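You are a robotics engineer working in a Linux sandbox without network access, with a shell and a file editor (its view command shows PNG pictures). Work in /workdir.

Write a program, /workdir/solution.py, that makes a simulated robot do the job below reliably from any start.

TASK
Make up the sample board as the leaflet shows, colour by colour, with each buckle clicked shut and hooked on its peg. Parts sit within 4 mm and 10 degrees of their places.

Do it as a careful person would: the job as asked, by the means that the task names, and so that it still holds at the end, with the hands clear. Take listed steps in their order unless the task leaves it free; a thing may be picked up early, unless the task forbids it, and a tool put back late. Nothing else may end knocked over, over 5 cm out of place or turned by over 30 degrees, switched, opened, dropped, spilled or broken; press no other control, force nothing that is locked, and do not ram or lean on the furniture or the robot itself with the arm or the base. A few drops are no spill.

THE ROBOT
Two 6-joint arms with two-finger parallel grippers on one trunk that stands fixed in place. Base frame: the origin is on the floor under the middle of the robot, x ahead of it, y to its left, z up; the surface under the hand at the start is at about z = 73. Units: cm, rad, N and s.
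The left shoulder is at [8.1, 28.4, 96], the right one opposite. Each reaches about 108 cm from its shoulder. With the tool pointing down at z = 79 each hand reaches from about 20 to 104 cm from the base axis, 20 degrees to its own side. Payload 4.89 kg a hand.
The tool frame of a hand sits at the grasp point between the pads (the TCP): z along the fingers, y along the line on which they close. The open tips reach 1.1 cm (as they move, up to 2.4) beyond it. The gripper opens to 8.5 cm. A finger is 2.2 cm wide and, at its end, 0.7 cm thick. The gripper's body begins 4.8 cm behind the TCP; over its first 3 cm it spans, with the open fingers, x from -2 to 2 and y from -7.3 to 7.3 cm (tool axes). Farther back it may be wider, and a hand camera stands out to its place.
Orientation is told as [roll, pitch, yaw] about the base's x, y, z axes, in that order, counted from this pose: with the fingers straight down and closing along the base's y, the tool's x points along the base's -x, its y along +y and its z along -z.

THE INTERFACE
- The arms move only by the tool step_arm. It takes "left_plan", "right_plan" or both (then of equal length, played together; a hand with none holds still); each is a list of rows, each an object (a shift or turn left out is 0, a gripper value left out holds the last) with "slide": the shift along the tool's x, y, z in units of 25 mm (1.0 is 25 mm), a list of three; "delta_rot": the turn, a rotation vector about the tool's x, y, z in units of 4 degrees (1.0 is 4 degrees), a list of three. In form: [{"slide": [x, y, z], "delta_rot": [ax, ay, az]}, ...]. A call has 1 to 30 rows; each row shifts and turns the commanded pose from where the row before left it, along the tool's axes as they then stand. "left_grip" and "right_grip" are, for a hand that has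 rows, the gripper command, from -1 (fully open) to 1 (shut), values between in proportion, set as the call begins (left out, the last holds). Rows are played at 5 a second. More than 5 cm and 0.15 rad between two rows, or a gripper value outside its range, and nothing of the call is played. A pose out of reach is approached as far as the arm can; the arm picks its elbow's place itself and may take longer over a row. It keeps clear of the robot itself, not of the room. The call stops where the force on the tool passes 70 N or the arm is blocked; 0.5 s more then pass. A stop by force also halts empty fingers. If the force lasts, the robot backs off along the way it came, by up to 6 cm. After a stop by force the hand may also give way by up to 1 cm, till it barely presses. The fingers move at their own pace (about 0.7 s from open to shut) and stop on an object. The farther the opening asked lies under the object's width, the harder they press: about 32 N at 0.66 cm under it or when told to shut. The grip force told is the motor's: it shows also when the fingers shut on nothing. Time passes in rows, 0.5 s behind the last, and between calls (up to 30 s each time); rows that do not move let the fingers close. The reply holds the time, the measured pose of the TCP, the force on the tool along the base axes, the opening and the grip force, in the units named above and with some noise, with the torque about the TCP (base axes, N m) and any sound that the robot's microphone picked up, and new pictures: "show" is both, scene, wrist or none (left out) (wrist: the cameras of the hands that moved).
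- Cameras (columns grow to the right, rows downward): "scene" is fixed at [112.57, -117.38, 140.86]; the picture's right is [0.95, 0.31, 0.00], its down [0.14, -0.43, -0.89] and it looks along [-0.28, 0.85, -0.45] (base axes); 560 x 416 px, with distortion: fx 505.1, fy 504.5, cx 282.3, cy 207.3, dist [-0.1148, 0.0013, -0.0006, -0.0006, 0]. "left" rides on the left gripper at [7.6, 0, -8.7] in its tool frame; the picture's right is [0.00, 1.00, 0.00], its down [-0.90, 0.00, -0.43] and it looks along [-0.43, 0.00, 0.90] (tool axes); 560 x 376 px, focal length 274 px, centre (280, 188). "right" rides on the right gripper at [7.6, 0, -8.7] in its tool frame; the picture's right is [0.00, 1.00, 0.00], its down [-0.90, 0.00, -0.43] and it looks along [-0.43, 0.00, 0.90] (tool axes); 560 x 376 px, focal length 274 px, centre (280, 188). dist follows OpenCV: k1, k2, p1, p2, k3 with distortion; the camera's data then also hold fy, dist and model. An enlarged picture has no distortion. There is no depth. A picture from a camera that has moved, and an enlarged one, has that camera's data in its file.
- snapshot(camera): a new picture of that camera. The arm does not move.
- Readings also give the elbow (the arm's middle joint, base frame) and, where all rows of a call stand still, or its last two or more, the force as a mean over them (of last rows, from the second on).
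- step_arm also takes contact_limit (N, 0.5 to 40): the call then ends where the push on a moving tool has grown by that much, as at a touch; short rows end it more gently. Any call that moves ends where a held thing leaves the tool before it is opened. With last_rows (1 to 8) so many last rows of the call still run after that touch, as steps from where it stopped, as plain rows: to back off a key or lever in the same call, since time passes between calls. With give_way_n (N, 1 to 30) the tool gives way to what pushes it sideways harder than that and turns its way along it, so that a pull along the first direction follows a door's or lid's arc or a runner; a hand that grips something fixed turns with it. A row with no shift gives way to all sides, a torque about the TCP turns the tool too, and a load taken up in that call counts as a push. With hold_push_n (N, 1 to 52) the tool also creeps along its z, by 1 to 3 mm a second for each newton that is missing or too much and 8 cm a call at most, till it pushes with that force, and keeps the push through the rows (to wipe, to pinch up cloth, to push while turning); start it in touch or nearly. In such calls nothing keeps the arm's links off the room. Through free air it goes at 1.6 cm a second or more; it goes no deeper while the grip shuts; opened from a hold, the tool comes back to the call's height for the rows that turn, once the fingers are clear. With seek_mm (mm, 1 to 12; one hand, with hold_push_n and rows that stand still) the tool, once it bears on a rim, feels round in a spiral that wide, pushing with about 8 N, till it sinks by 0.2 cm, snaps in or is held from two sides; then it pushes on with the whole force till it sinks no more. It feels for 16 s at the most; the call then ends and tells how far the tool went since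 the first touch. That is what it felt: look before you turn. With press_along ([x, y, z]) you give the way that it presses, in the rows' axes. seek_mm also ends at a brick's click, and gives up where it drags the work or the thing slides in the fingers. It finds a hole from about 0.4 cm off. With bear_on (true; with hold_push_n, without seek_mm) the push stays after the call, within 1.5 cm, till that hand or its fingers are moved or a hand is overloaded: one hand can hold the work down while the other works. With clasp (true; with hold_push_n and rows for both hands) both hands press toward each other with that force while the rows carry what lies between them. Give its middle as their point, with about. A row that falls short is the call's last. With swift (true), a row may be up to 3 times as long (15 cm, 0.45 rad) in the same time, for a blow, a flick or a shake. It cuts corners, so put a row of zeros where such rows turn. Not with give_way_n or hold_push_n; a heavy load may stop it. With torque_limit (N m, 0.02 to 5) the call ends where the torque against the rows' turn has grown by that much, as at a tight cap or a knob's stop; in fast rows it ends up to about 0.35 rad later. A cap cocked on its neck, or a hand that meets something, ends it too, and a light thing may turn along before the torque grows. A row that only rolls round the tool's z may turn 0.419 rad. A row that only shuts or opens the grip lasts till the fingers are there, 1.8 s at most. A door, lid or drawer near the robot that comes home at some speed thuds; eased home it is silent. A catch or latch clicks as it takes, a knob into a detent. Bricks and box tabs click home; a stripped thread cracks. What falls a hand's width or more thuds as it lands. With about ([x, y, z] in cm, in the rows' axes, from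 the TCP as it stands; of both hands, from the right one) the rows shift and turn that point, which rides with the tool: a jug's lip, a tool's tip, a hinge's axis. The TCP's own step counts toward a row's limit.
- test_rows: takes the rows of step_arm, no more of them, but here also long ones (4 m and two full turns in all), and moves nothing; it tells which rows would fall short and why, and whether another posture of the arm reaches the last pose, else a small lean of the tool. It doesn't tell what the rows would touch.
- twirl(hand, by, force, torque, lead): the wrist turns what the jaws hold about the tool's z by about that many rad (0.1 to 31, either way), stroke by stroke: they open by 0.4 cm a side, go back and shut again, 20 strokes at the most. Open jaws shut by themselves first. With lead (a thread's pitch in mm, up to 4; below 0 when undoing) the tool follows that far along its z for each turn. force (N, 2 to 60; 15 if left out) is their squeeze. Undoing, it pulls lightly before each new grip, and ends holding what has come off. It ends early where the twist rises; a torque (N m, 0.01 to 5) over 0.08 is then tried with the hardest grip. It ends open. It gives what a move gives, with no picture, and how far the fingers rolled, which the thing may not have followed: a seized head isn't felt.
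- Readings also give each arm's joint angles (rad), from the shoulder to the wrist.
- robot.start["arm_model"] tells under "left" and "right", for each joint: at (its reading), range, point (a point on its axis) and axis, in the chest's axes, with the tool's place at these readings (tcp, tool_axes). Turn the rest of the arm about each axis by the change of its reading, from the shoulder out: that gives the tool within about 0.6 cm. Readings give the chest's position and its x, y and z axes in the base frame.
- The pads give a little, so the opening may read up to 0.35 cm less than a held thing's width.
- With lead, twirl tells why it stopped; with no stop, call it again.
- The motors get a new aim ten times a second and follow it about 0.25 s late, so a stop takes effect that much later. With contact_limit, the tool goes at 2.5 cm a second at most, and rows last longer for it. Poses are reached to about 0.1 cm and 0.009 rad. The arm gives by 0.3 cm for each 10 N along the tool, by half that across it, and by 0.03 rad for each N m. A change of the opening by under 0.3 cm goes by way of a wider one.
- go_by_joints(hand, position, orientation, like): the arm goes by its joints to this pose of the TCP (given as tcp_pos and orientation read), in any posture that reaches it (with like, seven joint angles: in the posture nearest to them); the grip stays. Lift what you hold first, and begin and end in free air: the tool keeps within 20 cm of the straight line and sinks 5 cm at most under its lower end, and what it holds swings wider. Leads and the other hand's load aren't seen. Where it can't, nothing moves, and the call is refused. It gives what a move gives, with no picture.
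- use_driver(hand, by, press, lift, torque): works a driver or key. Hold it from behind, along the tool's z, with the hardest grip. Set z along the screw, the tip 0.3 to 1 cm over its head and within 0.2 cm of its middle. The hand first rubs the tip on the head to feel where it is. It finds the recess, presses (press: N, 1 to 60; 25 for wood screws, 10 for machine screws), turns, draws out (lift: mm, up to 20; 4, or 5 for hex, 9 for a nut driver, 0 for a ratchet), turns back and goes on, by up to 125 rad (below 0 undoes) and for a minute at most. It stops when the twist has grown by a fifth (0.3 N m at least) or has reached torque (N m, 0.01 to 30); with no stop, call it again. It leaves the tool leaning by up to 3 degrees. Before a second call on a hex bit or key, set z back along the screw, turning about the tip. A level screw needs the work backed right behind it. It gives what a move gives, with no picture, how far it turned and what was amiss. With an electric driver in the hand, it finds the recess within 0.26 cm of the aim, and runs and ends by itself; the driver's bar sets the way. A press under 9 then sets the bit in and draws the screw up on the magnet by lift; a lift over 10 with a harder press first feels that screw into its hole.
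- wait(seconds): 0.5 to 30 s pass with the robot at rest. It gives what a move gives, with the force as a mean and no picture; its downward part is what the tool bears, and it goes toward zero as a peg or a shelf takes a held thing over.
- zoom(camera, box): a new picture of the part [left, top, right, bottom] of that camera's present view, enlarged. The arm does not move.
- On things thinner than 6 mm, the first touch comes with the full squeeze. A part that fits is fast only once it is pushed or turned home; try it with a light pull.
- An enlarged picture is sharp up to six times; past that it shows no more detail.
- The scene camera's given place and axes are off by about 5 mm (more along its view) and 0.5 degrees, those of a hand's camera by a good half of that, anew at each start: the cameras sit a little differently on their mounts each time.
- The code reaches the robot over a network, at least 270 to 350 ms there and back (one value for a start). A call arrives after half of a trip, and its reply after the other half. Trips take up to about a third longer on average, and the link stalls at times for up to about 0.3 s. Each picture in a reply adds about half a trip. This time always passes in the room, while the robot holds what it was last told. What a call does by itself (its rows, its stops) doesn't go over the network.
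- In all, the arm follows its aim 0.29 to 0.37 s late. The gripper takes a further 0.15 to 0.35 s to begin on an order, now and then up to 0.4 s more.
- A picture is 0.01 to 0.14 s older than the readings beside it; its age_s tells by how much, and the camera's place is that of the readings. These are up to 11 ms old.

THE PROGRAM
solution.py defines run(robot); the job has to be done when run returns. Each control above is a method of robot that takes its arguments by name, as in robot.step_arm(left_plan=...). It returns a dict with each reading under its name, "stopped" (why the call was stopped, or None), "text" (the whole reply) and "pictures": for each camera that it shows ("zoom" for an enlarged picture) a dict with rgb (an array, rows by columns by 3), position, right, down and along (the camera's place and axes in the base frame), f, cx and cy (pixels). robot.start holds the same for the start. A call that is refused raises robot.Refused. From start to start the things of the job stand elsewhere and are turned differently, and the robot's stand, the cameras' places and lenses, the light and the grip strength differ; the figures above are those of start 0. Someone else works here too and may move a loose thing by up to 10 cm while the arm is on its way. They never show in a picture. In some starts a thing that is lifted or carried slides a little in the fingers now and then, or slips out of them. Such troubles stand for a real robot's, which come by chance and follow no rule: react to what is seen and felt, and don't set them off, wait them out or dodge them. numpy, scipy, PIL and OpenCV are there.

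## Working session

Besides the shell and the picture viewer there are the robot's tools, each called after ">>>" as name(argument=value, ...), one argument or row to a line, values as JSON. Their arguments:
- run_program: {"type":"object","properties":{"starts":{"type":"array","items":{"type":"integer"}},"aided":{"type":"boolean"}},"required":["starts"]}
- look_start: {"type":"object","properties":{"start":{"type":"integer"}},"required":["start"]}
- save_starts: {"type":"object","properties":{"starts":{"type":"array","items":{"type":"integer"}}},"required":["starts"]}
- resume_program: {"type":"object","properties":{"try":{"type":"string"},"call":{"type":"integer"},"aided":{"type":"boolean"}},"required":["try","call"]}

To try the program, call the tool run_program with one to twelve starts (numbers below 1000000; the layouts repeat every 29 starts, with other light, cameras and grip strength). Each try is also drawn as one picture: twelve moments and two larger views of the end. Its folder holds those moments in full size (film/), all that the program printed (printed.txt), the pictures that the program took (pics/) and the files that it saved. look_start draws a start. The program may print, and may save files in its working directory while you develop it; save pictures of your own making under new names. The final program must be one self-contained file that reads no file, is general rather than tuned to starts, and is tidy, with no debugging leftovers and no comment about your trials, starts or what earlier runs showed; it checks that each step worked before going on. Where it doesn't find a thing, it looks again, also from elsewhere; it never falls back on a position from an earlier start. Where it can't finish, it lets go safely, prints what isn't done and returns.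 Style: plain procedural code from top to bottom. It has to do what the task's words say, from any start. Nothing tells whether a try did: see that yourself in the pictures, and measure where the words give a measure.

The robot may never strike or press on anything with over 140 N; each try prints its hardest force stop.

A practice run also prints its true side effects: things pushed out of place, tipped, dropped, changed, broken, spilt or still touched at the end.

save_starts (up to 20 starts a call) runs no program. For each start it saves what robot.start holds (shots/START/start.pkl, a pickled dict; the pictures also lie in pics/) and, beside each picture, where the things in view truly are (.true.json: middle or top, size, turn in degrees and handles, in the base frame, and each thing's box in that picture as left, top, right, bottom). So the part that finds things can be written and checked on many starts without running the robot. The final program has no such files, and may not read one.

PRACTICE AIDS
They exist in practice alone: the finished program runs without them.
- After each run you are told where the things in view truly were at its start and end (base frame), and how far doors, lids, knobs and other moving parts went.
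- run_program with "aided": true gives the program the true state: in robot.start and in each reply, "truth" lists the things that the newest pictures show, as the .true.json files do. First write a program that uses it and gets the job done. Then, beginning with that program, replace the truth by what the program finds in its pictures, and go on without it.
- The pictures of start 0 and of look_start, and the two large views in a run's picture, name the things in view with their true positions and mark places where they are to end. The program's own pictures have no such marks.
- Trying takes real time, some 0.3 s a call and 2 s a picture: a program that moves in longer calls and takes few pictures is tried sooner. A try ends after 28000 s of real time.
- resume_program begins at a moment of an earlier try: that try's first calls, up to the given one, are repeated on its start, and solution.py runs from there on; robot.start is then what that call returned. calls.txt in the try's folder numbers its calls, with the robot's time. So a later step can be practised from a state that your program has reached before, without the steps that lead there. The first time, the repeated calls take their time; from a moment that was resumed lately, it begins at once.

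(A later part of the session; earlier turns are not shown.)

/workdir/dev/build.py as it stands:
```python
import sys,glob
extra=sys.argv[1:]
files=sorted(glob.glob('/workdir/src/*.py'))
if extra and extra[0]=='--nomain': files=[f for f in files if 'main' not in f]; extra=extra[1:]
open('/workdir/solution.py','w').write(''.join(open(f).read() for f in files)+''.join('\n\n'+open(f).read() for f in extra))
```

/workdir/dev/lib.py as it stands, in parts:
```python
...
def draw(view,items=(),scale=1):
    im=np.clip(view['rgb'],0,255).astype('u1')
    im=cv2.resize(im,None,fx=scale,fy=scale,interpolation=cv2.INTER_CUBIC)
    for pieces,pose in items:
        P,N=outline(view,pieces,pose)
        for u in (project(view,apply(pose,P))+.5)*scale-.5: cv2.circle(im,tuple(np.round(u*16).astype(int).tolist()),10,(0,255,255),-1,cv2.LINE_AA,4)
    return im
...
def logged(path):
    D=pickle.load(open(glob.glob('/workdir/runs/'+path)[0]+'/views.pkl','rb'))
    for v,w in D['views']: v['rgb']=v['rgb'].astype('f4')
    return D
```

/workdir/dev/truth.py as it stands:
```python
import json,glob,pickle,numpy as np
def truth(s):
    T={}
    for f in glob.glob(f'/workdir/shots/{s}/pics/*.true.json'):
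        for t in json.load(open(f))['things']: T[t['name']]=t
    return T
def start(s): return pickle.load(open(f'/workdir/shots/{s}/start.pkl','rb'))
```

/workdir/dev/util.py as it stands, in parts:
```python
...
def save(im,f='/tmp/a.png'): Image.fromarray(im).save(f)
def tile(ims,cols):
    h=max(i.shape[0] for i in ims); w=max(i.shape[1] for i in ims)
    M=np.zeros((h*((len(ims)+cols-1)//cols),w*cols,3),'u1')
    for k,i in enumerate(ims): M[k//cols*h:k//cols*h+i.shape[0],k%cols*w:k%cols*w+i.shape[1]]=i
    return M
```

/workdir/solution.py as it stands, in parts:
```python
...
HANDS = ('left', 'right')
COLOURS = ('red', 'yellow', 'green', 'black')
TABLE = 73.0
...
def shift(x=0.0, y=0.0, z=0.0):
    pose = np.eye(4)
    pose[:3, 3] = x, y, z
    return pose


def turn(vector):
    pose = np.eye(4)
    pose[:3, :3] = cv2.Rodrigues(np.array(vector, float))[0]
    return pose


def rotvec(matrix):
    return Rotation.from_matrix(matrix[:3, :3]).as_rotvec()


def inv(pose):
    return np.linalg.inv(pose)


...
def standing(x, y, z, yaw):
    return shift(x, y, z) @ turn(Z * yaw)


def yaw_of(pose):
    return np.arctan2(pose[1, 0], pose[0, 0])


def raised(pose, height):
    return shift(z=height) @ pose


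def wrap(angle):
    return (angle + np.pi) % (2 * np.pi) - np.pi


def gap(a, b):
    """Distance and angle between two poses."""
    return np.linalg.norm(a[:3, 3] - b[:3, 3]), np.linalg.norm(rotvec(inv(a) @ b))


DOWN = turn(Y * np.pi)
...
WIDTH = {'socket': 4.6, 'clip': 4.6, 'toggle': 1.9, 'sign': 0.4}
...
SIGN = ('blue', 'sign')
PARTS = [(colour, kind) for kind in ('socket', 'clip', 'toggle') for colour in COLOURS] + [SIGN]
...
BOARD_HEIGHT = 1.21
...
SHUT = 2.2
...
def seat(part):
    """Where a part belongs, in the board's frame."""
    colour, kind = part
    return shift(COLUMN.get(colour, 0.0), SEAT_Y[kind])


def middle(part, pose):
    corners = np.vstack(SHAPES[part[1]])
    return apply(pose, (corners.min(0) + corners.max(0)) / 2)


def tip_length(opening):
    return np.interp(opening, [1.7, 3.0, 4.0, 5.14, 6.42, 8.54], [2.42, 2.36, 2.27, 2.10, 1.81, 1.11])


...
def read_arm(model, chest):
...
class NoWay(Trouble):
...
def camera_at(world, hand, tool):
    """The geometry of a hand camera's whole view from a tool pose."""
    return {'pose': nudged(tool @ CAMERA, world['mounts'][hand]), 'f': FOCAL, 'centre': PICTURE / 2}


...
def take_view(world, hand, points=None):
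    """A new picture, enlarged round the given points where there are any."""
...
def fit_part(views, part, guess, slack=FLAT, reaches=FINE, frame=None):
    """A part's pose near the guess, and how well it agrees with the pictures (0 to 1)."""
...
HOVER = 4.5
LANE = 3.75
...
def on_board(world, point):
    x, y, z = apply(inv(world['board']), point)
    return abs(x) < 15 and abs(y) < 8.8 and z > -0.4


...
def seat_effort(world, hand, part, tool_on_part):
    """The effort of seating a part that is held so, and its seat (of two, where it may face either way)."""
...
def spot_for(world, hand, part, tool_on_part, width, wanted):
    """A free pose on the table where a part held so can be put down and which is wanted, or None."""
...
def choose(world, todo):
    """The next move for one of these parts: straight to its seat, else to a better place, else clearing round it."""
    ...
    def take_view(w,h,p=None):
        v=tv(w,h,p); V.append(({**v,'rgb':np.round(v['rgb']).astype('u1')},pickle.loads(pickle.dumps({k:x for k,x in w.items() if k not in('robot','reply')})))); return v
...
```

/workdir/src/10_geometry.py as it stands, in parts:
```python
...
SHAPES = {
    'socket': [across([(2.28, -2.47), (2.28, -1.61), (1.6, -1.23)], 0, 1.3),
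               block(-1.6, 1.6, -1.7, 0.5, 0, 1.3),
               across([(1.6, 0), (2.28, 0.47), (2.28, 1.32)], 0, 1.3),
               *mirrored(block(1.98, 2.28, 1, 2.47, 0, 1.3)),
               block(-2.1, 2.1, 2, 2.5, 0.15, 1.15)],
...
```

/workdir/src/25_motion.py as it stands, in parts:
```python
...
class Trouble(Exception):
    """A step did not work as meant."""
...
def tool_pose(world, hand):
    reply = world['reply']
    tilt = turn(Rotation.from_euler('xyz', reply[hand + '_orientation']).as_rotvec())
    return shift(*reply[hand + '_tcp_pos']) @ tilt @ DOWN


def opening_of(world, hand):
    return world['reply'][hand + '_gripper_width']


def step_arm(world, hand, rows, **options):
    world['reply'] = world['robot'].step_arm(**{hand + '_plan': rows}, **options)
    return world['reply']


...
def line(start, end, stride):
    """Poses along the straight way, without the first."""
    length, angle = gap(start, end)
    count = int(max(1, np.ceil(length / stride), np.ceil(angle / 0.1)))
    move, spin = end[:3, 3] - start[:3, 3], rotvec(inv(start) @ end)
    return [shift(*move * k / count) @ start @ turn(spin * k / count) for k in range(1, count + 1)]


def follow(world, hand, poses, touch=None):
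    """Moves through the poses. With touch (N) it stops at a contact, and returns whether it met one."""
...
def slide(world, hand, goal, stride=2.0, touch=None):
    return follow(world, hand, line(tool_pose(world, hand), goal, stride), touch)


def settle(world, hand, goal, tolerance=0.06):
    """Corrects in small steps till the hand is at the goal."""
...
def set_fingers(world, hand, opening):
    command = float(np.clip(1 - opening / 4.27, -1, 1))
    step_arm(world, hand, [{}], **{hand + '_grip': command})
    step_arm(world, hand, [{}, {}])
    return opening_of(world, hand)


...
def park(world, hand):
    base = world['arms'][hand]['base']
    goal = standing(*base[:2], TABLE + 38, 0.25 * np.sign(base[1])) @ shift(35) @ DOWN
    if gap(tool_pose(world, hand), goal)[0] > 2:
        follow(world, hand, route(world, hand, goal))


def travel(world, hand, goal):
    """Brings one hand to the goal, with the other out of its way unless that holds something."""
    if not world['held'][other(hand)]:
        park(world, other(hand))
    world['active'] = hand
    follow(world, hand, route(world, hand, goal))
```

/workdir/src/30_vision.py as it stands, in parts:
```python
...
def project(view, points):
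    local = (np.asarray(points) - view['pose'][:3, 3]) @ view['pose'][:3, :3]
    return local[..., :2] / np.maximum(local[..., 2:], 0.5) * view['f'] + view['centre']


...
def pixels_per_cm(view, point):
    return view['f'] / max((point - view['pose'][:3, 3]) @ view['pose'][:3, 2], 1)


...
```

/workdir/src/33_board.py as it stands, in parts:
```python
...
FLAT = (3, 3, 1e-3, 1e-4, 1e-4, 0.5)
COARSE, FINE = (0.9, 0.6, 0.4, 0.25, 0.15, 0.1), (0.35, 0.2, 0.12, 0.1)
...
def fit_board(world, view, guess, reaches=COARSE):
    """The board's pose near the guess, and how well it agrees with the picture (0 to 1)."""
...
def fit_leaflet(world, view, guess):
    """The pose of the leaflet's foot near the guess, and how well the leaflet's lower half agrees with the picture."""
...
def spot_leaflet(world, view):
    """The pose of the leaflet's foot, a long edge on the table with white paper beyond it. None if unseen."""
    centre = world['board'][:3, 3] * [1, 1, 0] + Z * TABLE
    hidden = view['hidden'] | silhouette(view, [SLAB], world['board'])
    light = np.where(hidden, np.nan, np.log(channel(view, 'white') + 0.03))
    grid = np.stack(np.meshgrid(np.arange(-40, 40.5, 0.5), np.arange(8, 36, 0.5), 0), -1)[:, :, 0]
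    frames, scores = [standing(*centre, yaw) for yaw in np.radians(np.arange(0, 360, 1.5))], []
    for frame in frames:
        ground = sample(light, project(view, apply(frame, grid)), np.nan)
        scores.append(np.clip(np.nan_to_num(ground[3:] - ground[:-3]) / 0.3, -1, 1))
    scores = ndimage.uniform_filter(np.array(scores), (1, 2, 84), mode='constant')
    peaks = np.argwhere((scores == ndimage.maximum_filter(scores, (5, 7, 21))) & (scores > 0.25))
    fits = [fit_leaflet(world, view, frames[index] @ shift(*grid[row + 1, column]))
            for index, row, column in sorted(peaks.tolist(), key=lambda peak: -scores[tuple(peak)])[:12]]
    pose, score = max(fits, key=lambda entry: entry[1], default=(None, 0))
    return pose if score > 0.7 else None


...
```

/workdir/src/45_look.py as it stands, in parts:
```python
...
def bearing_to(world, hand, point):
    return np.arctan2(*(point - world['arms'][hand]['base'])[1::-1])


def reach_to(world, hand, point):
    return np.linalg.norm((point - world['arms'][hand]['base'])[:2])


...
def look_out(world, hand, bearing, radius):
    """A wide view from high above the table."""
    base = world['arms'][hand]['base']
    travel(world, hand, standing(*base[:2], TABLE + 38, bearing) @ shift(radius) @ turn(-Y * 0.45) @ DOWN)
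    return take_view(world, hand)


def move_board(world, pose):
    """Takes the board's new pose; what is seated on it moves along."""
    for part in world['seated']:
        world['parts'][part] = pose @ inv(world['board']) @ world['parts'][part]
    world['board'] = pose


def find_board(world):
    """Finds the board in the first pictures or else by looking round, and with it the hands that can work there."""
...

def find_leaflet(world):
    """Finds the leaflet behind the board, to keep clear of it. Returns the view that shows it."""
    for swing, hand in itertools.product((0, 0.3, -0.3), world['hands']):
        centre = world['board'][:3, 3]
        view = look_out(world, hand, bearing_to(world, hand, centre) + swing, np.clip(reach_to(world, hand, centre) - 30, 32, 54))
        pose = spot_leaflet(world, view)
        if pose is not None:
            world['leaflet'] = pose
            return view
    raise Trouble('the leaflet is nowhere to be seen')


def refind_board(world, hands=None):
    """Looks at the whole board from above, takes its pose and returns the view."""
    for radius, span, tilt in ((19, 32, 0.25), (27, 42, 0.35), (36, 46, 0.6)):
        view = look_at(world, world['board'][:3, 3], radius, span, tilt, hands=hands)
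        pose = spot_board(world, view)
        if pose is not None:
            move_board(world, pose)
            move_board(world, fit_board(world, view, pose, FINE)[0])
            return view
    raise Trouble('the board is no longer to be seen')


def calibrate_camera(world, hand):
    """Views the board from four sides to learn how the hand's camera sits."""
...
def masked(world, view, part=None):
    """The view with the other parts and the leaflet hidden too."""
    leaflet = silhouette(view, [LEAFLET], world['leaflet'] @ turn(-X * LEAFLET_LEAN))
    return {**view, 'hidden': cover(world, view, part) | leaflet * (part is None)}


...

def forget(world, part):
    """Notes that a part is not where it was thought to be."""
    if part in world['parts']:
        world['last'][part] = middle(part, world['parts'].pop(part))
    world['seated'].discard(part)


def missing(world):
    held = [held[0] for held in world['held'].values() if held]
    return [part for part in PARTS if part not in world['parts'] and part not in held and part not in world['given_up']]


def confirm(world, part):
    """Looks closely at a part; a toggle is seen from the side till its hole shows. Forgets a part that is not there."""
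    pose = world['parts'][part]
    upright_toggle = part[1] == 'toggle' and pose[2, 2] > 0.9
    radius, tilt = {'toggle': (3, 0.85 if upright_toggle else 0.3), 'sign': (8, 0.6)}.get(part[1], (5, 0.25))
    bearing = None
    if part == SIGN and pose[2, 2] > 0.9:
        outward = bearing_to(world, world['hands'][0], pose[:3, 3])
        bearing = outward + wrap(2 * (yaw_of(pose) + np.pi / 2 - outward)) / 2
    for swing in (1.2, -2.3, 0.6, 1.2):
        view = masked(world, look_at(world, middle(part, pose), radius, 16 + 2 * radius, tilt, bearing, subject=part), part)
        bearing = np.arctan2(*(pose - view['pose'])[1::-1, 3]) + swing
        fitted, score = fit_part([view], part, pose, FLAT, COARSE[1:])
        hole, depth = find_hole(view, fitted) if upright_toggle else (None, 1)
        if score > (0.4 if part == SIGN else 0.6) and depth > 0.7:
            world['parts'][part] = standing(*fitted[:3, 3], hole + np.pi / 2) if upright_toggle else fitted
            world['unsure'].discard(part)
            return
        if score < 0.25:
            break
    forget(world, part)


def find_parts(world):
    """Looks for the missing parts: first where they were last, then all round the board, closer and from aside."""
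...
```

```bash
cd /workdir; grep -h -i -m3 -B1 -A1 "snap" runs/00[6-9]*/printed.txt | grep -v snapshot | cut -c1-300 | head; python3 - <<'E'
p='src/33_board.py'; s=open(p).read()
s=s.replace('''    pose, score = max(fits, key=lambda entry: entry[1], default=(None, 0))
    return pose if score > 0.7 else None
''','''    return max(fits, key=lambda entry: entry[1], default=(None, 0))
''').replace('''    """The pose of the leaflet's foot, a long edge on the table with white paper beyond it. None if unseen."""''','''    """The likeliest pose of the leaflet's foot, a long edge on the table with white paper beyond it, and its score."""''')
open(p,'w').write(s)
p='src/45_look.py'; s=open(p).read()
i=s.index('def find_leaflet'); j=s.index('def refind_board')
s=s[:i]+'''def find_leaflet(world):
    """Finds the leaflet behind the board, to keep clear of it. Returns the view that shows it."""
    centre, seen = world['board'][:3, 3], []
    for (swing, short), hand in itertools.product(((0, 22), (0.25, 32), (-0.25, 32)), world['hands']):
        view = look_out(world, hand, bearing_to(world, hand, centre) + swing,
                        np.clip(reach_to(world, hand, centre) - short, 32, 64))
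        seen.append((*spot_leaflet(world, view), view))
        if seen[-1][1] > 0.78:
            break
    pose, score, view = max(seen, key=lambda entry: entry[1])
    if score < 0.6:
        raise Trouble('the leaflet is nowhere to be seen')
    world['leaflet'] = pose
    return view


'''+s[j:]
s=s.replace("turn(-Y * 0.45) @ DOWN","turn(-Y * 0.4) @ DOWN")
s=s.replace('''            world['parts'][part] = pose
            world['unsure'].add(part)
''','''            note(world, part, pose)
            world['unsure'].add(part)
''')
s=s.replace('''            world['parts'][part] = standing(*fitted[:3, 3], hole + np.pi / 2) if upright_toggle else fitted
''','''            note(world, part, standing(*fitted[:3, 3], hole + np.pi / 2) if upright_toggle else fitted)
''')
s=s.replace('''def forget(world, part):''','''def note(world, part, pose):
    """Takes a part's pose. A sign that stands upright off the board has its rest under it."""
    world['parts'][part] = pose
    if part == SIGN and pose[2, 2] > 0.9 and not on_board(world, pose[:3, 3]):
        world['rest'] = pose


def forget(world, part):''')
open(p,'w').write(s)
p='src/25_motion.py'; s=open(p).read()
s=s.replace('''rows}, **options)
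''','''rows}, **options)
    world['snaps'] += 'snap' in world['reply']['text']
''')
open(p,'w').write(s)
E
cat > src/50_work.py <<'E'


# ---------------------------------------------------------------- picking and placing

ENTRY = 1.55


def name(part):
    return ' '.join(part)


def descend(world, hand, goal, touch=3.5):
    """Goes straight to the goal, slower at the end. Returns whether it met something on the way."""
    start = tool_pose(world, hand)
    near = raised(goal, np.clip(start[2, 3] - goal[2, 3], 0, 0.8))
    return follow(world, hand, line(start, near, 0.5) + line(near, goal, 0.25), touch)


def rise(world, hand, height=HOVER):
    slide(world, hand, raised(tool_pose(world, hand), height), 1.0)


def check_part(world, view, part):
    """Refits a part that should lie where it was; one that does not is forgotten."""
    known = world['parts'][part]
    pose, score = fit_part([masked(world, view, part)], part, known, FLAT, COARSE[2:])
    if score < (0.3 if part == SIGN else 0.5) or gap(pose, known)[0] > 0.7:
        forget(world, part)
        raise Trouble('the %s is not where it should be' % name(part))
    note(world, part, pose)
    return pose


def check_board(world, view):
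    """Refits the board in a view from close by. Returns whether it is still about where it was."""
    pose, score = fit_board(world, view, world['board'], FINE)
    if score > 0.6:
        move_board(world, pose)
    return score > 0.6


def check_grip(world, hand, view):
    """Measures how the held part sits in the fingers; it may have slid along the pads or turned between them."""
    part, grip = world['held'][hand]
    view, pads = masked(world, view, part), view['tool'] @ shift(z=tip_length(WIDTH[part[1]]) - 0.8)
    pose, score = fit_part([view], part, view['tool'] @ grip, (0.01, 0.02, 0.01, 0.002, 0.002, 0.004), FINE, pads)
    starts = [np.eye(4)] + [shift(x, 0, z) @ turn(Y * angle) for x, z, angle in
                            itertools.product((0, -0.6, 0.6), (0, 0.6), (0, -0.25, 0.25))] * int(score < 0.6)
    slid, better = max((fit_part([view], part, pads @ start @ inv(pads) @ view['tool'] @ grip,
                                 (0.5, 0.02, 0.5, 0.005, 0.15, 0.01), COARSE[1:], pads) for start in starts),
                       key=lambda entry: entry[1])
    if max(score, better) < 0.3:
        raise Trouble('the %s is not seen in the fingers' % name(part))
    world['held'][hand] = part, inv(view['tool']) @ (slid if better > score + 0.08 else pose)


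def pick(world, plan):
    """Takes a part up as planned, after a last look from just above it."""
    part, hand, way = plan['part'], plan['hand'], plan['way']
    set_fingers(world, hand, plan['opening'])
    travel(world, hand, raised(world['parts'][part] @ way['approach'], HOVER))
    pose = check_part(world, take_view(world, hand), part)
    goal = pose @ way['approach']
    settle(world, hand, raised(goal, HOVER), 0.15)
    if descend(world, hand, goal):
        rise(world, hand)
        world['unsure'].add(part)
        raise Trouble('the fingers met something beside the %s' % name(part))
    settle(world, hand, goal)
    x, _, z = (inv(tool_pose(world, hand)) @ goal)[:3, 3]
    width = set_fingers(world, hand, 0)
    if not way['width'] - 0.55 < width < way['width'] + 0.3:
        set_fingers(world, hand, plan['opening'])
        rise(world, hand)
        forget(world, part)
        raise Trouble('the fingers did not close on the %s' % name(part))
    forget(world, part)
    world['held'][hand] = part, shift(x, 0, z) @ inv(way['tool'])
    rise(world, hand)


def release(world, hand, level):
    """Lets go of a part that stands on that level, and draws the hand back."""
    part, grip = world['held'][hand]
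    pose = tool_pose(world, hand) @ grip
    set_fingers(world, hand, opening_of(world, hand) + 1.0)
    world['held'][hand], world['parts'][part] = None, standing(*pose[:2, 3], level, yaw_of(pose))
    rise(world, hand)


def put_down(world, hand, spot=None):
    """Sets the held part on a free place of the table."""
    part, grip = world['held'][hand]
    if spot is None:
        spot = spot_for(world, hand, part, inv(grip), opening_of(world, hand), lambda spot: True)
    if spot is None:
        raise Trouble('no free place for the %s' % name(part))
    travel(world, hand, raised(spot @ inv(grip), HOVER))
    check_grip(world, hand, take_view(world, hand))
    descend(world, hand, raised(spot @ inv(world['held'][hand][1]), -0.1))
    release(world, hand, TABLE)
    world['unsure'].add(part)


def click(world, hand, home):
    """Pushes the held clip along the board into its socket till it snaps."""
    snaps = world['snaps']
    slide(world, hand, home(-0.6), 0.3, touch=10)
    for depth in np.arange(0, 0.9, 0.15):
        if world['snaps'] == snaps:
            slide(world, hand, home(depth), 0.15, touch=10)
    return world['snaps'] > snaps


def fit_in(world, hand, place):
    """One try to bring the held part from above its place into it. Returns whether it went home."""
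    part, grip = world['held'][hand]
    target = world['board'] @ place
    if part[1] == 'clip':
        target = world['parts'][part[0], 'socket'] @ shift(0, -SHUT, 0.05)

    def home(ahead):
        return target @ shift(y=ahead) @ inv(grip)

    goal = home(-LANE if part[1] == 'clip' else 0)
    settle(world, hand, raised(goal, HOVER), 0.2)
    if descend(world, hand, raised(goal, ENTRY)):
        return False
    settle(world, hand, raised(goal, ENTRY), 0.04)
    slide(world, hand, raised(goal, 0.02), 0.2, touch=4)
    if tool_pose(world, hand)[2, 3] > goal[2, 3] + 0.3:
        return False
    if part[1] != 'clip':
        return True
    settle(world, hand, goal, 0.05)
    if click(world, hand, home):
        return True
    slide(world, hand, goal, 0.3)
    return False


def seat_part(world, hand):
    """Brings the held part to its place on the board, seats it, lets go and checks it."""
    part = world['held'][hand][0]
    for _ in range(6):
        cost, place = seat_effort(world, hand, part, inv(world['held'][hand][1]))
        if cost == np.inf:
            break
        above = raised(world['board'] @ place @ shift(y=-LANE * (part[1] == 'clip')) @ inv(world['held'][hand][1]), HOVER)
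        travel(world, hand, above)
        view = take_view(world, hand)
        check_grip(world, hand, view)
        if not check_board(world, view):
            refind_board(world, [hand])
        elif fit_in(world, hand, place):
            release(world, hand, TABLE + BOARD_HEIGHT)
            view = take_view(world, hand)
            check_board(world, view)
            check_seat(world, view, part)
            return
        else:
            rise(world, hand, above[2, 3] - tool_pose(world, hand)[2, 3])
    raise Trouble('the %s does not go into its place as it is held' % name(part))


def check_seat(world, view, part):
    """Measures a part against its place on the board; only one that sits right counts as seated."""
    world['seated'].discard(part)
    error = inv(world['board'] @ seat(part)) @ check_part(world, view, part)
    twist = wrap(2 * yaw_of(error)) / 2 if part[1] in ('toggle', 'sign') else yaw_of(error)
    if np.linalg.norm(error[:3, 3]) > 0.37 or abs(twist) > np.radians(8):
        raise Trouble('the %s does not sit right' % name(part))
    world['seated'].add(part)
E
cat > src/60_main.py <<'E'


# ---------------------------------------------------------------- the job

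def get_ready(world):
    """Finds the board, the leaflet and the parts, and learns how the cameras sit."""
    find_board(world)
    view = find_leaflet(world)
    for hand in world['hands']:
        calibrate_camera(world, hand)
    view['pose'] = camera_at(world, view['hand'], view['tool'])['pose']
    world['leaflet'] = fit_leaflet(world, view, world['leaflet'])[0]
    find_parts(world)
    world['ground'] = [pose[:2, 3] for pose in world['parts'].values()]


def due(world):
    """The parts of the leaflet's first step that is not done yet."""
    waiting = [part for part in PARTS if part not in world['seated'] and part not in world['given_up']]
    return [part for part in waiting if part[1] == waiting[0][1]]


def advance(world):
    """Does the next thing that the job needs."""
    for hand in HANDS:
        if world['held'][hand]:
            put_down(world, hand)
    find_parts(world)
    if missing(world):
        raise Trouble('not found: ' + ', '.join(map(name, missing(world))))
    for part in due(world):
        if part in world['unsure'] and part[1] in ('toggle', 'sign'):
            confirm(world, part)
    if missing(world):
        return
    plan = choose(world, due(world))
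    if plan is None:
        raise Trouble('no hand can take the next part')
    pick(world, plan)
    if plan['spot'] is None:
        seat_part(world, plan['hand'])
    else:
        put_down(world, plan['hand'], plan['spot'])


def run(robot):
    chest = np.array(robot.start['chest position'])
    world = {'robot': robot, 'reply': robot.start, 'snaps': 0, 'active': None,
             'arms': {hand: read_arm(robot.start['arm_model'][hand], chest) for hand in HANDS},
             'mounts': {hand: np.zeros(6) for hand in HANDS}, 'held': dict.fromkeys(HANDS),
             'parts': {}, 'last': {}, 'seated': set(), 'unsure': set(), 'given_up': set()}
    get_ready(world)
    troubles = 0
    while due(world) and troubles < 3:
        try:
            advance(world)
        except Trouble as trouble:
            print(trouble)
            troubles += 1
    for hand in HANDS:
        park(world, hand)
E
cat > dev/log.py <<'E'
import pickle as _pk, time as _tm
_V=[]; _T={}; _L=open('log.txt','w'); _W={}
_N={(c,k):c+' '+n for c in COLOURS for k,n in (('socket','buckle socket'),('clip','buckle clip'),('toggle','cord toggle'))}; _N[SIGN]='blue sign'
np.set_printoptions(precision=2,suppress=True,linewidth=200)
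def _log(*a):
    w=_W.get('w'); _L.write('%6.1f c%d v%d '%(w['reply']['clock'] if w else 0,_W.get('n',0),len(_V)-1)+' '.join(map(str,a))+'\n'); _L.flush()
def _err(part,P):
    t=_T.get(_N[part]); 
    if not t or t['_v']!=len(_V): return ''
    m=middle(part,P); return 'err %s yaw %.0f tilt %s/%.0f'%(m-t['centre'],(np.degrees(yaw_of(P))-t['yaw']+90)%180-90,t['tilt'],np.degrees(np.arccos(np.clip(P[2,2],-1,1))))
class _R:
    def __init__(s,r): s.r=r; s.start=r.start; s.Refused=r.Refused
    def __getattr__(s,k):
        def f(*a,**kw):
            _W['n']=_W.get('n',0)+1; rep=getattr(s.r,k)(*a,**kw)
            for t in rep.get('truth') or []:
                if rep.get('pictures'): _T[t['name']]=dict(t,_v=len(_V)+1)
            heard=[l for l in rep['text'].split('\n') if 'heard' in l]
            if rep.get('stopped') or heard: _log('  !',rep.get('stopped'),*heard,[np.array(rep[h+'_contact_force']) for h in HANDS if h+'_plan' in kw])
            return rep
        return f
def _wrap(fn,after,before=None):
    f=globals()[fn]
    def g(*a,**k):
        if a and isinstance(a[0],dict) and 'robot' in a[0]: _W['w']=a[0]
        b=before(*a,**k) if before else None
        try: r=f(*a,**k)
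        except Trouble as e:
            if not hasattr(e,'seen'): e.seen=1; _log('TROUBLE',fn,e)
            raise
        after(r,b,*a,**k); return r
    globals()[fn]=g
def _tv(v,b,w,*a,**k): _V.append(({**v,'rgb':np.round(v['rgb']).astype('u1')},_pk.loads(_pk.dumps({k:x for k,x in w.items() if k!='robot' and k!='reply'}|{'reply':{k:x for k,x in w['reply'].items() if k!='pictures'}}))))
_wrap('take_view',_tv)
_S=[]
_wrap('fit_part',lambda r,*a,**k:_S.append(round(float(r[1]),2)))
_wrap('fit_board',lambda r,*a,**k:_S.append(round(float(r[1]),2)))
_clr=lambda *a,**k:_S.clear()
_wrap('calibrate',lambda r,b,w,h,vs:_log('cal',h,round(r,3),w['board'][:2,3],np.degrees(yaw_of(w['board'])).round(2)))
_wrap('spot_leaflet',lambda r,b,*a:_log('leaflet',r[0] is not None and r[0][:2,3],round(r[1],2)))
_wrap('scan',lambda r,b,w,*a:_log('scan',[name(p) for p in w['parts'] if p not in b]),lambda w,*a:set(w['parts']))
_wrap('confirm',lambda r,b,w,p:_log('confirm',name(p),_S,_err(p,w['parts'][p]) if p in w['parts'] else 'LOST'),_clr)
_wrap('choose',lambda r,b,w,t:_log('PLAN',r and (name(r['part']),r['hand'],'cost %.1f lean %.0f'%(r['cost'],np.degrees(np.arccos(-r['way']['tool'][2,2]))),r['spot'] is not None and r['spot'][:2,3]),'%.1fs'%(_tm.process_time()-b)),lambda *a:_tm.process_time())
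_wrap('check_part',lambda r,b,w,v,p:_log(' part',name(p),_S,'moved',(r-b)[:2,3],_err(p,r)),lambda w,v,p:(_S.clear(),w['parts'][p])[1])
_wrap('check_board',lambda r,b,w,v:_log(' board',_S,(inv(b)@w['board'])[:2,3],np.degrees(yaw_of(inv(b)@w['board'])).round(2)),lambda w,v:(_S.clear(),w['board'])[1])
_wrap('check_grip',lambda r,b,w,h,v:_log(' grip',_S[0],max(_S[1:],default=0),'slid',(w['held'][h][1]-b)[:3,3],np.degrees(rotvec(w['held'][h][1]@inv(b))).round(1),_err(w['held'][h][0],v['tool']@w['held'][h][1])),lambda w,h,v:(_S.clear(),w['held'][h][1])[1])
def _rel(w,h):
    p,g=w['held'][h]; return (inv(w['board']@seat(p))@tool_pose(w,h)@g)[:3,3]
_wrap('fit_in',lambda r,b,w,h,*a:_log(' fit_in',r,_rel(w,h),np.array(w['reply'][h+'_contact_force'])))
_wrap('check_seat',lambda r,b,w,v,p:_log('SEATED',name(p),(inv(w['board']@seat(p))@w['parts'][p])[:2,3],np.degrees(yaw_of(inv(w['board']@seat(p))@w['parts'][p])).round(1)))
for _f in ('pick','seat_part','put_down','advance','get_ready','refind_board'): _wrap(_f,lambda *a,**k:None)
_run=run
def run(robot):
    try: _run(_R(robot))
    finally:
        _log('END'); _pk.dump({'views':_V,'truth':_T},open('views.pkl','wb'))
E
python3 dev/build.py dev/log.py; python3 -m pyflakes solution.py 2>&1 | head
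```

```text
13 [-0.083  3.634  0.11 ] [ 0.416 -4.049  0.2  ] []
14 [0.006 3.898 0.13 ] [ 0.028 -4.549  1.1  ] ['heard: snap']
15 [0.    4.122 0.13 ] [ 0.361 -4.327  1.1  ] []
python3.13: No module named pyflakes
```

>>> run_program(
  starts=[0,3],
  aided=true,
)

```text
start 0: the program ran to its end; ended at 768 s after 376 calls; force stops 0; side effects: none; picture: runs/014_start0/film.png
truly, at the start (base frame, cm): sample board middle [86.1, -3.4, 74.2], turned -47.0 degrees; red buckle socket middle [105.7, -31.5, 73.6], turned -60.0 degrees; red cord toggle middle [81.3, -22.1, 74.7], turned -133.0 degrees; yellow buckle socket middle [64.8, 8.7, 73.6], turned -55.0 degrees; yellow cord toggle middle [76.9, -23.2, 74.7], turned -127.0 degrees; green buckle socket middle [107.3, -22.4, 73.6], turned -58.0 degrees; green cord toggle middle [54.5, 18.4, 74.7], turned -88.0 degrees; black buckle socket middle [63.9, 20.1, 73.6], turned -25.0 degrees; black cord toggle middle [94.4, -34.2, 74.7], turned 27.0 degrees; blue sign middle [75.8, 27.3, 76.5], turned 20.0 degrees; red buckle clip middle [66.1, -6.7, 73.6], turned -21.0 degrees; yellow buckle clip middle [86.5, -25.5, 73.6], turned -30.0 degrees; green buckle clip middle [56.2, 1.5, 73.6], turned -65.0 degrees; black buckle clip middle [96.6, -26.9, 73.6], turned -35.0 degrees; green webbing roll middle [84.4, 38.4, 76.7], turned 45.0 degrees; sign rest middle [75.8, 27.3, 73.7], turned 20.0 degrees
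truly, at the end (base frame, cm): sample board middle [86.0, -3.5, 74.2], turned -47.0 degrees; red buckle socket middle [78.5, 4.3, 74.8], turned -47.0 degrees; red cord toggle middle [81.3, -22.1, 74.7], turned -133.0 degrees; yellow buckle socket middle [83.4, -0.9, 74.8], turned -47.0 degrees; yellow cord toggle middle [76.9, -23.2, 74.7], turned -127.0 degrees; green buckle socket middle [88.4, -6.2, 74.8], turned -47.0 degrees; green cord toggle middle [54.5, 18.4, 74.7], turned -88.0 degrees; black buckle socket middle [92.3, -12.3, 74.8], turned 132.0 degrees; black cord toggle middle [94.4, -34.2, 74.7], turned 27.0 degrees; blue sign middle [75.8, 27.3, 76.5], turned 20.0 degrees; red buckle clip middle [66.1, -6.7, 73.6], turned -21.0 degrees; yellow buckle clip middle [86.5, -25.5, 73.6], turned -30.0 degrees; green buckle clip middle [86.8, -7.7, 74.8], turned -47.0 degrees; black buckle clip middle [96.6, -26.9, 73.6], turned -35.0 degrees
the green clip is not where it should be
not found: green clip
not found: green clip

start 3: the program ran to its end; ended at 764 s after 425 calls; force stops 0; side effects: sb socket red is still touched; picture: runs/014_start3/film.png
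truly, at the start (base frame, cm): sample board middle [74.5, 48.5, 74.2], turned 7.0 degrees; red buckle socket middle [106.8, 53.5, 73.6], turned 39.0 degrees; red cord toggle middle [70.7, 31.6, 74.7], turned -106.0 degrees; yellow buckle socket middle [52.3, 56.4, 73.6], turned -4.0 degrees; yellow cord toggle middle [51.9, 41.2, 74.7], turned 81.0 degrees; green buckle socket middle [96.8, 58.3, 73.6], turned 6.0 degrees; green cord toggle middle [39.6, 31.1, 74.7], turned 109.0 degrees; black buckle socket middle [37.1, 50.1, 73.6], turned 12.0 degrees; black cord toggle middle [47.8, 50.3, 74.7], turned -143.0 degrees; blue sign middle [41.9, 60.2, 76.5], turned 59.0 degrees; red buckle clip middle [53.8, 47.6, 73.6], turned -7.0 degrees; yellow buckle clip middle [95.4, 47.1, 73.6], turned 8.0 degrees; green buckle clip middle [50.5, 32.0, 73.6], turned 36.0 degrees; black buckle clip middle [98.0, 32.3, 73.6], turned 11.0 degrees; sign rest middle [41.9, 60.2, 73.7], turned 59.0 degrees; green webbing roll middle [42.5, 81.8, 76.7], turned 90.0 degrees
truly, at the end (base frame, cm): sample board middle [74.5, 48.5, 74.2], turned 7.0 degrees; red buckle socket middle [41.2, 50.9, 109.1], turned 105.0 degrees; red cord toggle middle [70.7, 31.6, 74.7], turned -106.0 degrees; yellow buckle socket middle [71.0, 47.9, 74.8], turned 7.0 degrees; yellow cord toggle middle [51.9, 41.2, 74.7], turned 81.0 degrees; green buckle socket middle [78.1, 48.7, 74.8], turned 7.0 degrees; green cord toggle middle [39.6, 31.1, 74.7], turned 109.0 degrees; black buckle socket middle [85.3, 49.6, 74.8], turned 7.0 degrees; black cord toggle middle [47.8, 50.3, 74.7], turned -143.0 degrees; blue sign middle [41.9, 60.2, 76.5], turned 59.0 degrees; red buckle clip middle [53.8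, 47.6, 73.6], turned -7.0 degrees; yellow buckle clip middle [95.4, 47.1, 73.6], turned 8.0 degrees; green buckle clip middle [50.5, 32.0, 73.6], turned 36.0 degrees; black buckle clip middle [98.0, 32.3, 73.6], turned 11.0 degrees; sign rest middle [41.9, 60.2, 73.7], turned 59.0 degrees
the yellow socket does not go into its place as it is held
the red socket does not go into its place as it is held
the red socket does not go into its place as it is held
```

```bash
cd /workdir; cut -c1-210 runs/014_start0/log.txt; echo; cut -c1-210 runs/014_start3/log.txt | tail -n +14 | head -70
```

```text
   7.9 c4 v0 leaflet [96.82  2.1 ] 1.0
  31.0 c16 v4 cal right 0.011 [86.05 -3.47] -47.42
  65.4 c30 v8 cal left 0.019 [86.05 -3.46] -47.32
  82.2 c35 v9 scan ['red socket', 'green socket', 'black clip']
  90.5 c38 v10 confirm black clip [0.88] err [-0.04  0.03  0.05] yaw 0 tilt 90/0
  94.9 c41 v11 scan ['black toggle', 'red toggle', 'yellow clip']
 106.9 c47 v13 confirm black toggle [0.88, 0.94] err [ 0.    0.07 -0.  ] yaw 0 tilt 0/0
 113.6 c50 v14 scan ['yellow toggle', 'red clip']
 120.7 c53 v15 scan ['green toggle', 'yellow socket', 'black socket', 'green clip']
 152.2 c66 v19 confirm black socket [0.57, 0.6, 0.56, 0.6] err [-0.58 -1.06  0.05] yaw -0 tilt 90/0
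 156.3 c69 v20 scan ['blue sign']
 156.3 c69 v20 PLAN ('yellow socket', 'left', 'cost 0.0 lean 0', False) 0.2s
 165.1 c74 v21  part yellow socket [0.64] moved [-0.14 -0.08] err [-0.03  0.04  0.05] yaw -0 tilt 90/0
 182.6 c83 v22  grip 0.84 0.87 slid [0. 0. 0.] [ 0.  0. -0.] err [-0.   -0.02 -0.05] yaw -0 tilt 90/0
 182.6 c83 v22  board [0.82] [ 0.03 -0.05] 0.03
 200.9 c92 v22  fit_in True [-0.01  0.01 -0.02] [-0.2 -0.6  0.7]
 207.4 c97 v23  board [0.84] [ 0.01 -0.01] -0.02
 207.4 c97 v23  part yellow socket [0.83] moved [-0.03  0.02] err [ 0.02 -0.03  0.06] yaw -0 tilt 90/0
 207.4 c97 v23 SEATED yellow socket [-0.06  0.02] -0.1
 207.4 c97 v23 PLAN ('black socket', 'right', 'cost 0.4 lean 10', False) 0.2s
 230.6 c105 v24  part black socket [0.72] moved [0.03 0.03] err [-0.54 -1.04  0.05] yaw -1 tilt 90/0
 253.8 c115 v25  grip 0.56 0.62 slid [-0.  0. -0.] [-0. -0. -0.] err [0.89 0.76 0.06] yaw 0 tilt 90/0
 253.8 c115 v25  board [0.65] [-0.12  0.02] -0.1
 271.9 c124 v25  fit_in True [0.   0.02 0.02] [-0.4 -0.5 -0.3]
 278.5 c129 v26  board [0.72] [-0.02 -0.02] 0.01
 278.5 c129 v26  part black socket [0.62] moved [-0.    0.03] err [0.9  0.78 0.06] yaw 0 tilt 90/0
 278.5 c129 v26 SEATED black socket [0.   0.05] -0.4
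 278.5 c129 v26 PLAN ('red socket', 'right', 'cost 0.9 lean 30', False) 0.1s
 291.5 c135 v27  part red socket [0.73] moved [-0.01  0.09] err [-0.    0.04  0.05] yaw 0 tilt 90/0
 311.2 c144 v28  grip 0.65 0.9 slid [-0.13  0.    0.07] [-0.   0.1  0.1] err [0.13 0.11 0.  ] yaw -1 tilt 90/0
 311.2 c144 v28  board [0.83] [0.23 0.02] -0.04
 326.0 c153 v28   ! stopped in row 8 (right hand): the force on the tool changed by as much as was asked; the commanded pose now lies on the row's line, as far along as the tool got [array([ 0.7, -0.2, -0.8])]
 328.4 c153 v28  fit_in False [-0.03  0.07  0.73] [ 0.7 -0.2 -0.8]
 333.3 c157 v29  grip 0.89 0.87 slid [-0.  0. -0.] [0. 0. 0.] err [ 0.13  0.08 -0.02] yaw -0 tilt 90/0
 333.3 c157 v29  board [0.83] [-0.04  0.02] 0.11
 349.5 c165 v29  fit_in True [-0.07  0.08  0.07] [3.  2.1 1.1]
 356.1 c170 v30  board [0.8] [ 0.03 -0.03] -0.02
 356.1 c170 v30  part red socket [0.89] moved [-0.08 -0.07] err [0.02 0.07 0.06] yaw -0 tilt 90/0
 356.1 c170 v30 SEATED red socket [-0.09  0.  ] 0.1
 356.1 c170 v30 PLAN ('green socket', 'right', 'cost 1.1 lean 35', False) 0.1s
 365.3 c175 v31  part green socket [0.86] moved [0.03 0.05] err [0.07 0.07 0.05] yaw 0 tilt 90/0
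 380.0 c182 v32  grip 0.79 0.93 slid [-0.04  0.    0.02] [0.  0.9 0. ] err [0.09 0.11 0.04] yaw -0 tilt 90/1
 380.0 c182 v32  board [0.76] [-0.1   0.03] 0.01
 391.6 c189 v32   ! stopped in row 10 (right hand): the force on the tool changed by as much as was asked; the commanded pose now lies on the row's line, as far along as the tool got [array([ 0.5, -0.6,  0.9])]
 394.4 c189 v32  fit_in True [-0.06  0.05  0.07] [ 0.5 -0.6  0.9]
 400.9 c194 v33  board [0.8] [-0.06  0.01] -0.09
 400.9 c194 v33  part green socket [0.83] moved [-0.02  0.01] err [0.04 0.02 0.06] yaw -1 tilt 90/0
 400.9 c194 v33 SEATED green socket [-0.02  0.04] -0.1
 400.9 c194 v33 PLAN ('green clip', 'right', 'cost 0.5 lean 0', False) 0.5s
 410.2 c199 v34  part green clip [0.56] moved [ 0.04 -0.02] err [0.08 0.08 0.05] yaw -0 tilt 90/0
 428.9 c208 v35  grip 0.1 0.48 slid [-0.34  0.    0.28] [ 0.  -3.1 -0. ] err [ 0.27  0.2  -0.33] yaw 1 tilt 90/3
 428.9 c208 v35  board [0.93] [0.01 0.09] 0.14
 453.0 c220 v35   ! None heard: snap [array([-3.9, -3.4,  0.9])]
 454.8 c220 v35  fit_in True [-0.03  0.24 -0.  ] [-3.9 -3.4  0.9]
 461.7 c225 v36  board [0.91] [ 0.01 -0.02] -0.04
 461.7 c225 v36 TROUBLE check_part the green clip is not where it should be
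 465.8 c228 v37 scan []
 469.9 c231 v38 scan []
 474.8 c234 v39 scan []
 478.9 c237 v40 scan []
 484.1 c240 v41 scan []
 489.3 c243 v42 scan []
 502.2 c247 v43 scan []
 507.4 c250 v44 scan []
 513.6 c253 v45 scan []
 518.3 c256 v46 scan []
 523.1 c259 v47 scan []
 539.1 c264 v48 scan []
 543.6 c267 v49 scan []
 548.1 c270 v50 scan []
 552.6 c273 v51 scan []
 569.5 c278 v52 scan []
 574.3 c281 v53 scan []
 579.0 c284 v54 scan []
 585.3 c287 v55 scan []
 589.8 c290 v56 scan []
 601.9 c294 v57 scan []
 606.5 c297 v58 scan []
 611.2 c300 v59 scan []
 611.2 c300 v59 TROUBLE advance not found: green clip
 617.5 c303 v60 scan []
 621.5 c306 v61 scan []
 626.4 c309 v62 scan []
 630.5 c312 v63 scan []
 635.6 c315 v64 scan []
 640.9 c318 v65 scan []
 653.8 c322 v66 scan []
 658.9 c325 v67 scan []
 665.1 c328 v68 scan []
 669.6 c331 v69 scan []
 674.3 c334 v70 scan []
 690.4 c339 v71 scan []
 694.9 c342 v72 scan []
 699.4 c345 v73 scan []
 703.7 c348 v74 scan []
 720.6 c353 v75 scan []
 725.4 c356 v76 scan []
 730.1 c359 v77 scan []
 736.3 c362 v78 scan []
 740.8 c365 v79 scan []
 753.1 c369 v80 scan []
 757.8 c372 v81 scan []
 762.5 c375 v82 scan []
 762.5 c375 v82 TROUBLE advance not found: green clip
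 768.1 c376 v82 END

 111.9 c54 v14  board [0.74] [ 0.11 -0.05] 0.08
 118.7 c58 v14   ! stopped in row 6 (left hand): the force on the tool changed by as much as was asked; the commanded pose now lies on the row's line, as far along as the tool got [array([-0.2, -0.8, -0.4])]
 120.8 c58 v14  fit_in False [ 0.01 -0.12  0.74] [-0.2 -0.8 -0.4]
 125.6 c62 v15  grip 0.92 0.86 slid [-0.  0. -0.] [ 0. -0. -0.] err [ 0.05 -0.19 -0.12] yaw 0 tilt 92/0
 125.6 c62 v15  board [0.76] [-0.01  0.  ] 0.09
 138.5 c70 v15   ! stopped in row 7 (left hand): the force on the tool changed by as much as was asked; the commanded pose now lies on the row's line, as far along as the tool got [array([ 0.1, -1.2,  0.9])]
 140.7 c70 v15  fit_in False [ 0.03 -0.06  0.79] [ 0.1 -1.2  0.9]
 145.6 c74 v16  grip 0.9 0.88 slid [-0.  0. -0.] [ 0. -0. -0.] err [ 0.05 -0.19 -0.1 ] yaw 0 tilt 92/0
 145.6 c74 v16  board [0.78] [-0.02  0.06] -0.14
 158.5 c82 v16   ! stopped in row 5 (left hand): the force on the tool changed by as much as was asked; the commanded pose now lies on the row's line, as far along as the tool got [array([-0.2, -0.7, -0.6])]
 160.3 c82 v16  fit_in False [-0.01 -0.01  0.93] [-0.2 -0.7 -0.6]
 165.2 c86 v17  grip 0.9 0.92 slid [-0.  0.  0.] [ 0. -0. -0.] err [ 0.03 -0.17 -0.09] yaw 0 tilt 92/0
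 165.2 c86 v17  board [0.72] [ 0.02 -0.02] -0.01
 168.8 c88 v17   ! stopped in row 5 (left hand): the force on the tool changed by as much as was asked; the commanded pose now lies on the row's line, as far along as the tool got [array([ 0.7, -1. ,  0.3])]
 170.6 c88 v17  fit_in False [-0.01  0.04  0.94] [ 0.7 -1.   0.3]
 175.5 c92 v18  grip 0.91 0.9 slid [-0. -0. -0.] [ 0. -0. -0.] err [ 0.09 -0.22 -0.14] yaw 1 tilt 92/0
 175.5 c92 v18  board [0.74] [ 0.   -0.01] 0.01
 183.7 c97 v18   ! stopped in row 7 (left hand): the force on the tool changed by as much as was asked; the commanded pose now lies on the row's line, as far along as the tool got [array([-0.7, -0.5, -0.2])]
 185.8 c97 v18  fit_in False [-0.02 -0.12  0.72] [-0.7 -0.5 -0.2]
 190.8 c101 v19  grip 0.9 0.92 slid [-0.  0. -0.] [ 0. -0. -0.] err [ 0.05 -0.25 -0.1 ] yaw 0 tilt 92/0
 190.8 c101 v19  board [0.75] [-0.    0.01] -0.01
 203.7 c109 v19   ! stopped in row 5 (left hand): the force on the tool changed by as much as was asked; the commanded pose now lies on the row's line, as far along as the tool got [array([-0.1,  0.5,  0.5])]
 205.6 c109 v19  fit_in False [-0.01  0.02  0.96] [-0.1  0.5  0.5]
 207.7 c110 v19 TROUBLE seat_part the yellow socket does not go into its place as it is held
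 211.8 c113 v20  grip 0.82 0.9 slid [ 0.07  0.   -0.04] [-0.   0.7 -0. ] err [-0.   -0.2  -0.09] yaw 1 tilt 92/1
 211.8 c114 v20   ! stopped in row 13 (left hand): the force on the tool changed by as much as was asked; the commanded pose now lies on the row's line, as far along as the tool got [array([ 0. , -0.4,  0. ])]
 221.1 c117 v20 PLAN ('yellow socket', 'left', 'cost 0.0 lean 0', False) 0.1s
 226.8 c122 v21  part yellow socket [0.52] moved [-0.02  0.04] err [-0.03 -0.04  0.05] yaw -1 tilt 90/0
 251.9 c136 v22  grip 0.6 0.9 slid [-0.26  0.    0.17] [-0.  -2.3 -0. ] err [ 0.07 -0.24 -0.14] yaw 1 tilt 90/2
 251.9 c136 v22  board [0.75] [-0.02 -0.01] -0.04
 266.4 c145 v22   ! stopped in row 6 (left hand): the force on the tool changed by as much as was asked; the commanded pose now lies on the row's line, as far along as the tool got [array([-0.1, -0.1,  0.7])]
 268.5 c145 v22  fit_in False [ 0.05 -0.02  0.85] [-0.1 -0.1  0.7]
 273.4 c149 v23  grip 0.88 0.88 slid [-0.    0.01 -0.  ] [-0. -0. -0.] err [-0.01 -0.22 -0.15] yaw 1 tilt 93/0
 273.4 c149 v23  board [0.76] [-0.01  0.01] 0.01
 286.2 c157 v23   ! stopped in row 7 (left hand): the force on the tool changed by as much as was asked; the commanded pose now lies on the row's line, as far along as the tool got [array([ 0.4, -2.4,  0.2])]
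 288.5 c157 v23  fit_in False [-0.06 -0.17  0.7 ] [ 0.4 -2.4  0.2]
 293.3 c161 v24  grip 0.86 0.9 slid [-0.  0.  0.] [-0.  0.  0.] err [ 0.08 -0.27 -0.22] yaw 1 tilt 92/0
 293.3 c161 v24  board [0.76] [ 0.02 -0.02] -0.01
 306.3 c169 v24   ! stopped in row 7 (left hand): the force on the tool changed by as much as was asked; the commanded pose now lies on the row's line, as far along as the tool got [array([ 0.5, -0.1,  0.4])]
 308.4 c169 v24  fit_in False [0.   0.03 0.88] [ 0.5 -0.1  0.4]
 313.3 c173 v25  grip 0.9 0.87 slid [0. 0. 0.] [-0.  0.  0.] err [ 0.02 -0.24 -0.18] yaw 0 tilt 93/0
 313.3 c173 v25  board [0.72] [-0.01  0.01] 0.05
 318.5 c176 v25   ! stopped in row 9 (left hand): the force on the tool changed by as much as was asked; the commanded pose now lies on the row's line, as far along as the tool got [array([-0.6, -1. , -0.3])]
 321.1 c176 v25  fit_in True [ 0.02 -0.2   0.23] [-0.6 -1.  -0.3]
 327.4 c181 v26  board [0.73] [0.01 0.02] -0.03
 327.4 c181 v26  part yellow socket [0.61] moved [0.   0.03] err [ 0.06 -0.24  0.06] yaw -0 tilt 90/0
 327.4 c181 v26 SEATED yellow socket [ 0.01 -0.19] -0.1
 327.4 c181 v26 PLAN ('black socket', 'left', 'cost 0.7 lean 50', False) 0.1s
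 336.2 c186 v27  part black socket [0.82] moved [ 0.11 -0.06] err [-0.01 -0.08  0.05] yaw 0 tilt 90/0
 362.2 c199 v28  grip 0.52 0.89 slid [-0.31  0.01  0.37] [ 0.   3.9 -0.1] err [ 0.07  0.01 -0.12] yaw 1 tilt 91/4
 362.2 c199 v28  board [0.72] [-0.14 -0.05] 0.09
 379.9 c208 v28  fit_in True [-0.01 -0.    0.04] [-1.1  0.2  0.5]
 386.3 c213 v29  board [0.7] [-0.01 -0.05] -0.05
 386.3 c213 v29  part black socket [0.87] moved [ 0.03 -0.03] err [ 0.01 -0.08  0.06] yaw 0 tilt 90/0
 386.3 c213 v29 SEATED black socket [0.02 0.02] 0.3
 386.3 c213 v29 PLAN ('green socket', 'left', 'cost 1.1 lean 20', False) 0.1s
 393.6 c218 v30  part green socket [0.62] moved [ 0.14 -0.14] err [ 0.11 -0.11  0.05] yaw -0 tilt 90/0
 411.0 c227 v31  grip 0.33 0.85 slid [-0.5   0.    0.43] [-0.  -9.8  0.1] err [ 0.06 -0.31 -0.59] yaw -0 tilt 90/10
 411.0 c227 v31  board [0.66] [0.02 0.03] -0.19
 424.1 c233 v31  fit_in True [ 0.05 -0.06  0.19] [ 0.9 -3.5  1.9]
 430.4 c238 v32  board [0.73] [0.03 0.02] 0.04
 430.4 c238 v32  part green socket [0.84] moved [-0.05  0.  ] err [ 0.01 -0.11  0.06] yaw -0 tilt 90/0
 430.4 c238 v32 SEATED green socket [-0.03 -0.07] 0.0
 430.4 c238 v32 PLAN ('red socket', 'left', 'cost 1.1 lean 35', array([86.98, 33.  ])) 0.6s
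 441.1 c243 v33  part red socket [0.71] moved [-0.09  0.01] err [-0.05  0.04  0.05] yaw 0 tilt 90/0
 460.6 c253 v34  grip 0.6 0.85 slid [-0.12 -0.    0.06] [ 0.  -0.1 -0. ] err [0.05 0.02 0.02] yaw 0 tilt 90/0
 470.2 c257 v34 PLAN ('red socket', 'left', 'cost 0.1 lean 0', False) 0.0s
 479.4 c262 v35  part red socket [0.75] moved [-0.08 -0.07] err [-0.01 -0.01  0.05] yaw -0 tilt 90/0
 505.1 c276 v36  grip 0.46 0.92 slid [-0.27  0.01  0.25] [-0.  -2.6 -0.2] err [ 0.04 -0.3  -0.25] yaw 0 tilt 91/2
 505.1 c276 v36  board [0.0] [0. 0.] -0.0
```

```bash
cd /workdir; cat >> dev/lib.py <<'E'
def crop(v,items,pt,r=5,size=400):
    u=project(v,pt); h=r*pixels_per_cm(v,pt); sc=size/2/h
    im=draw(v,items,sc); c=((u+.5)*sc).astype(int); im=cv2.copyMakeBorder(im,size,size,size,size,cv2.BORDER_CONSTANT)
    return im[c[1]+size//2:c[1]+size//2+size,c[0]+size//2:c[0]+size//2+size]
def heldpose(v,w):
    p,g=w['held'][v['hand']]; return p,v['tool']@g
E
cat > /tmp/t.py <<'E'
import sys; sys.path.insert(0,'/workdir/dev')
from lib import *
ims=[]
D=logged('014_start0'); V=D['views']
for k in (22,28,35):
    v,w=V[k]; p,P=heldpose(v,w); ims.append(crop(v,[(SHAPES[p[1]],P)],middle(p,P),4.5,480))
for k,p in ((34,('green','clip')),(36,('green','clip'))):
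    v,w=V[k]; P=w['parts'][p]; ims.append(crop(v,[(SHAPES[p[1]],P)],middle(p,P),4.5,480))
D=logged('014_start3'); V=D['views']
for k in (31,):
    v,w=V[k]; p,P=heldpose(v,w); ims.append(crop(v,[(SHAPES[p[1]],P)],middle(p,P),4.5,480))
save(tile(ims,3))
E
OMP_NUM_THREADS=1 python3 /tmp/t.py
```

```text
(no output)
```

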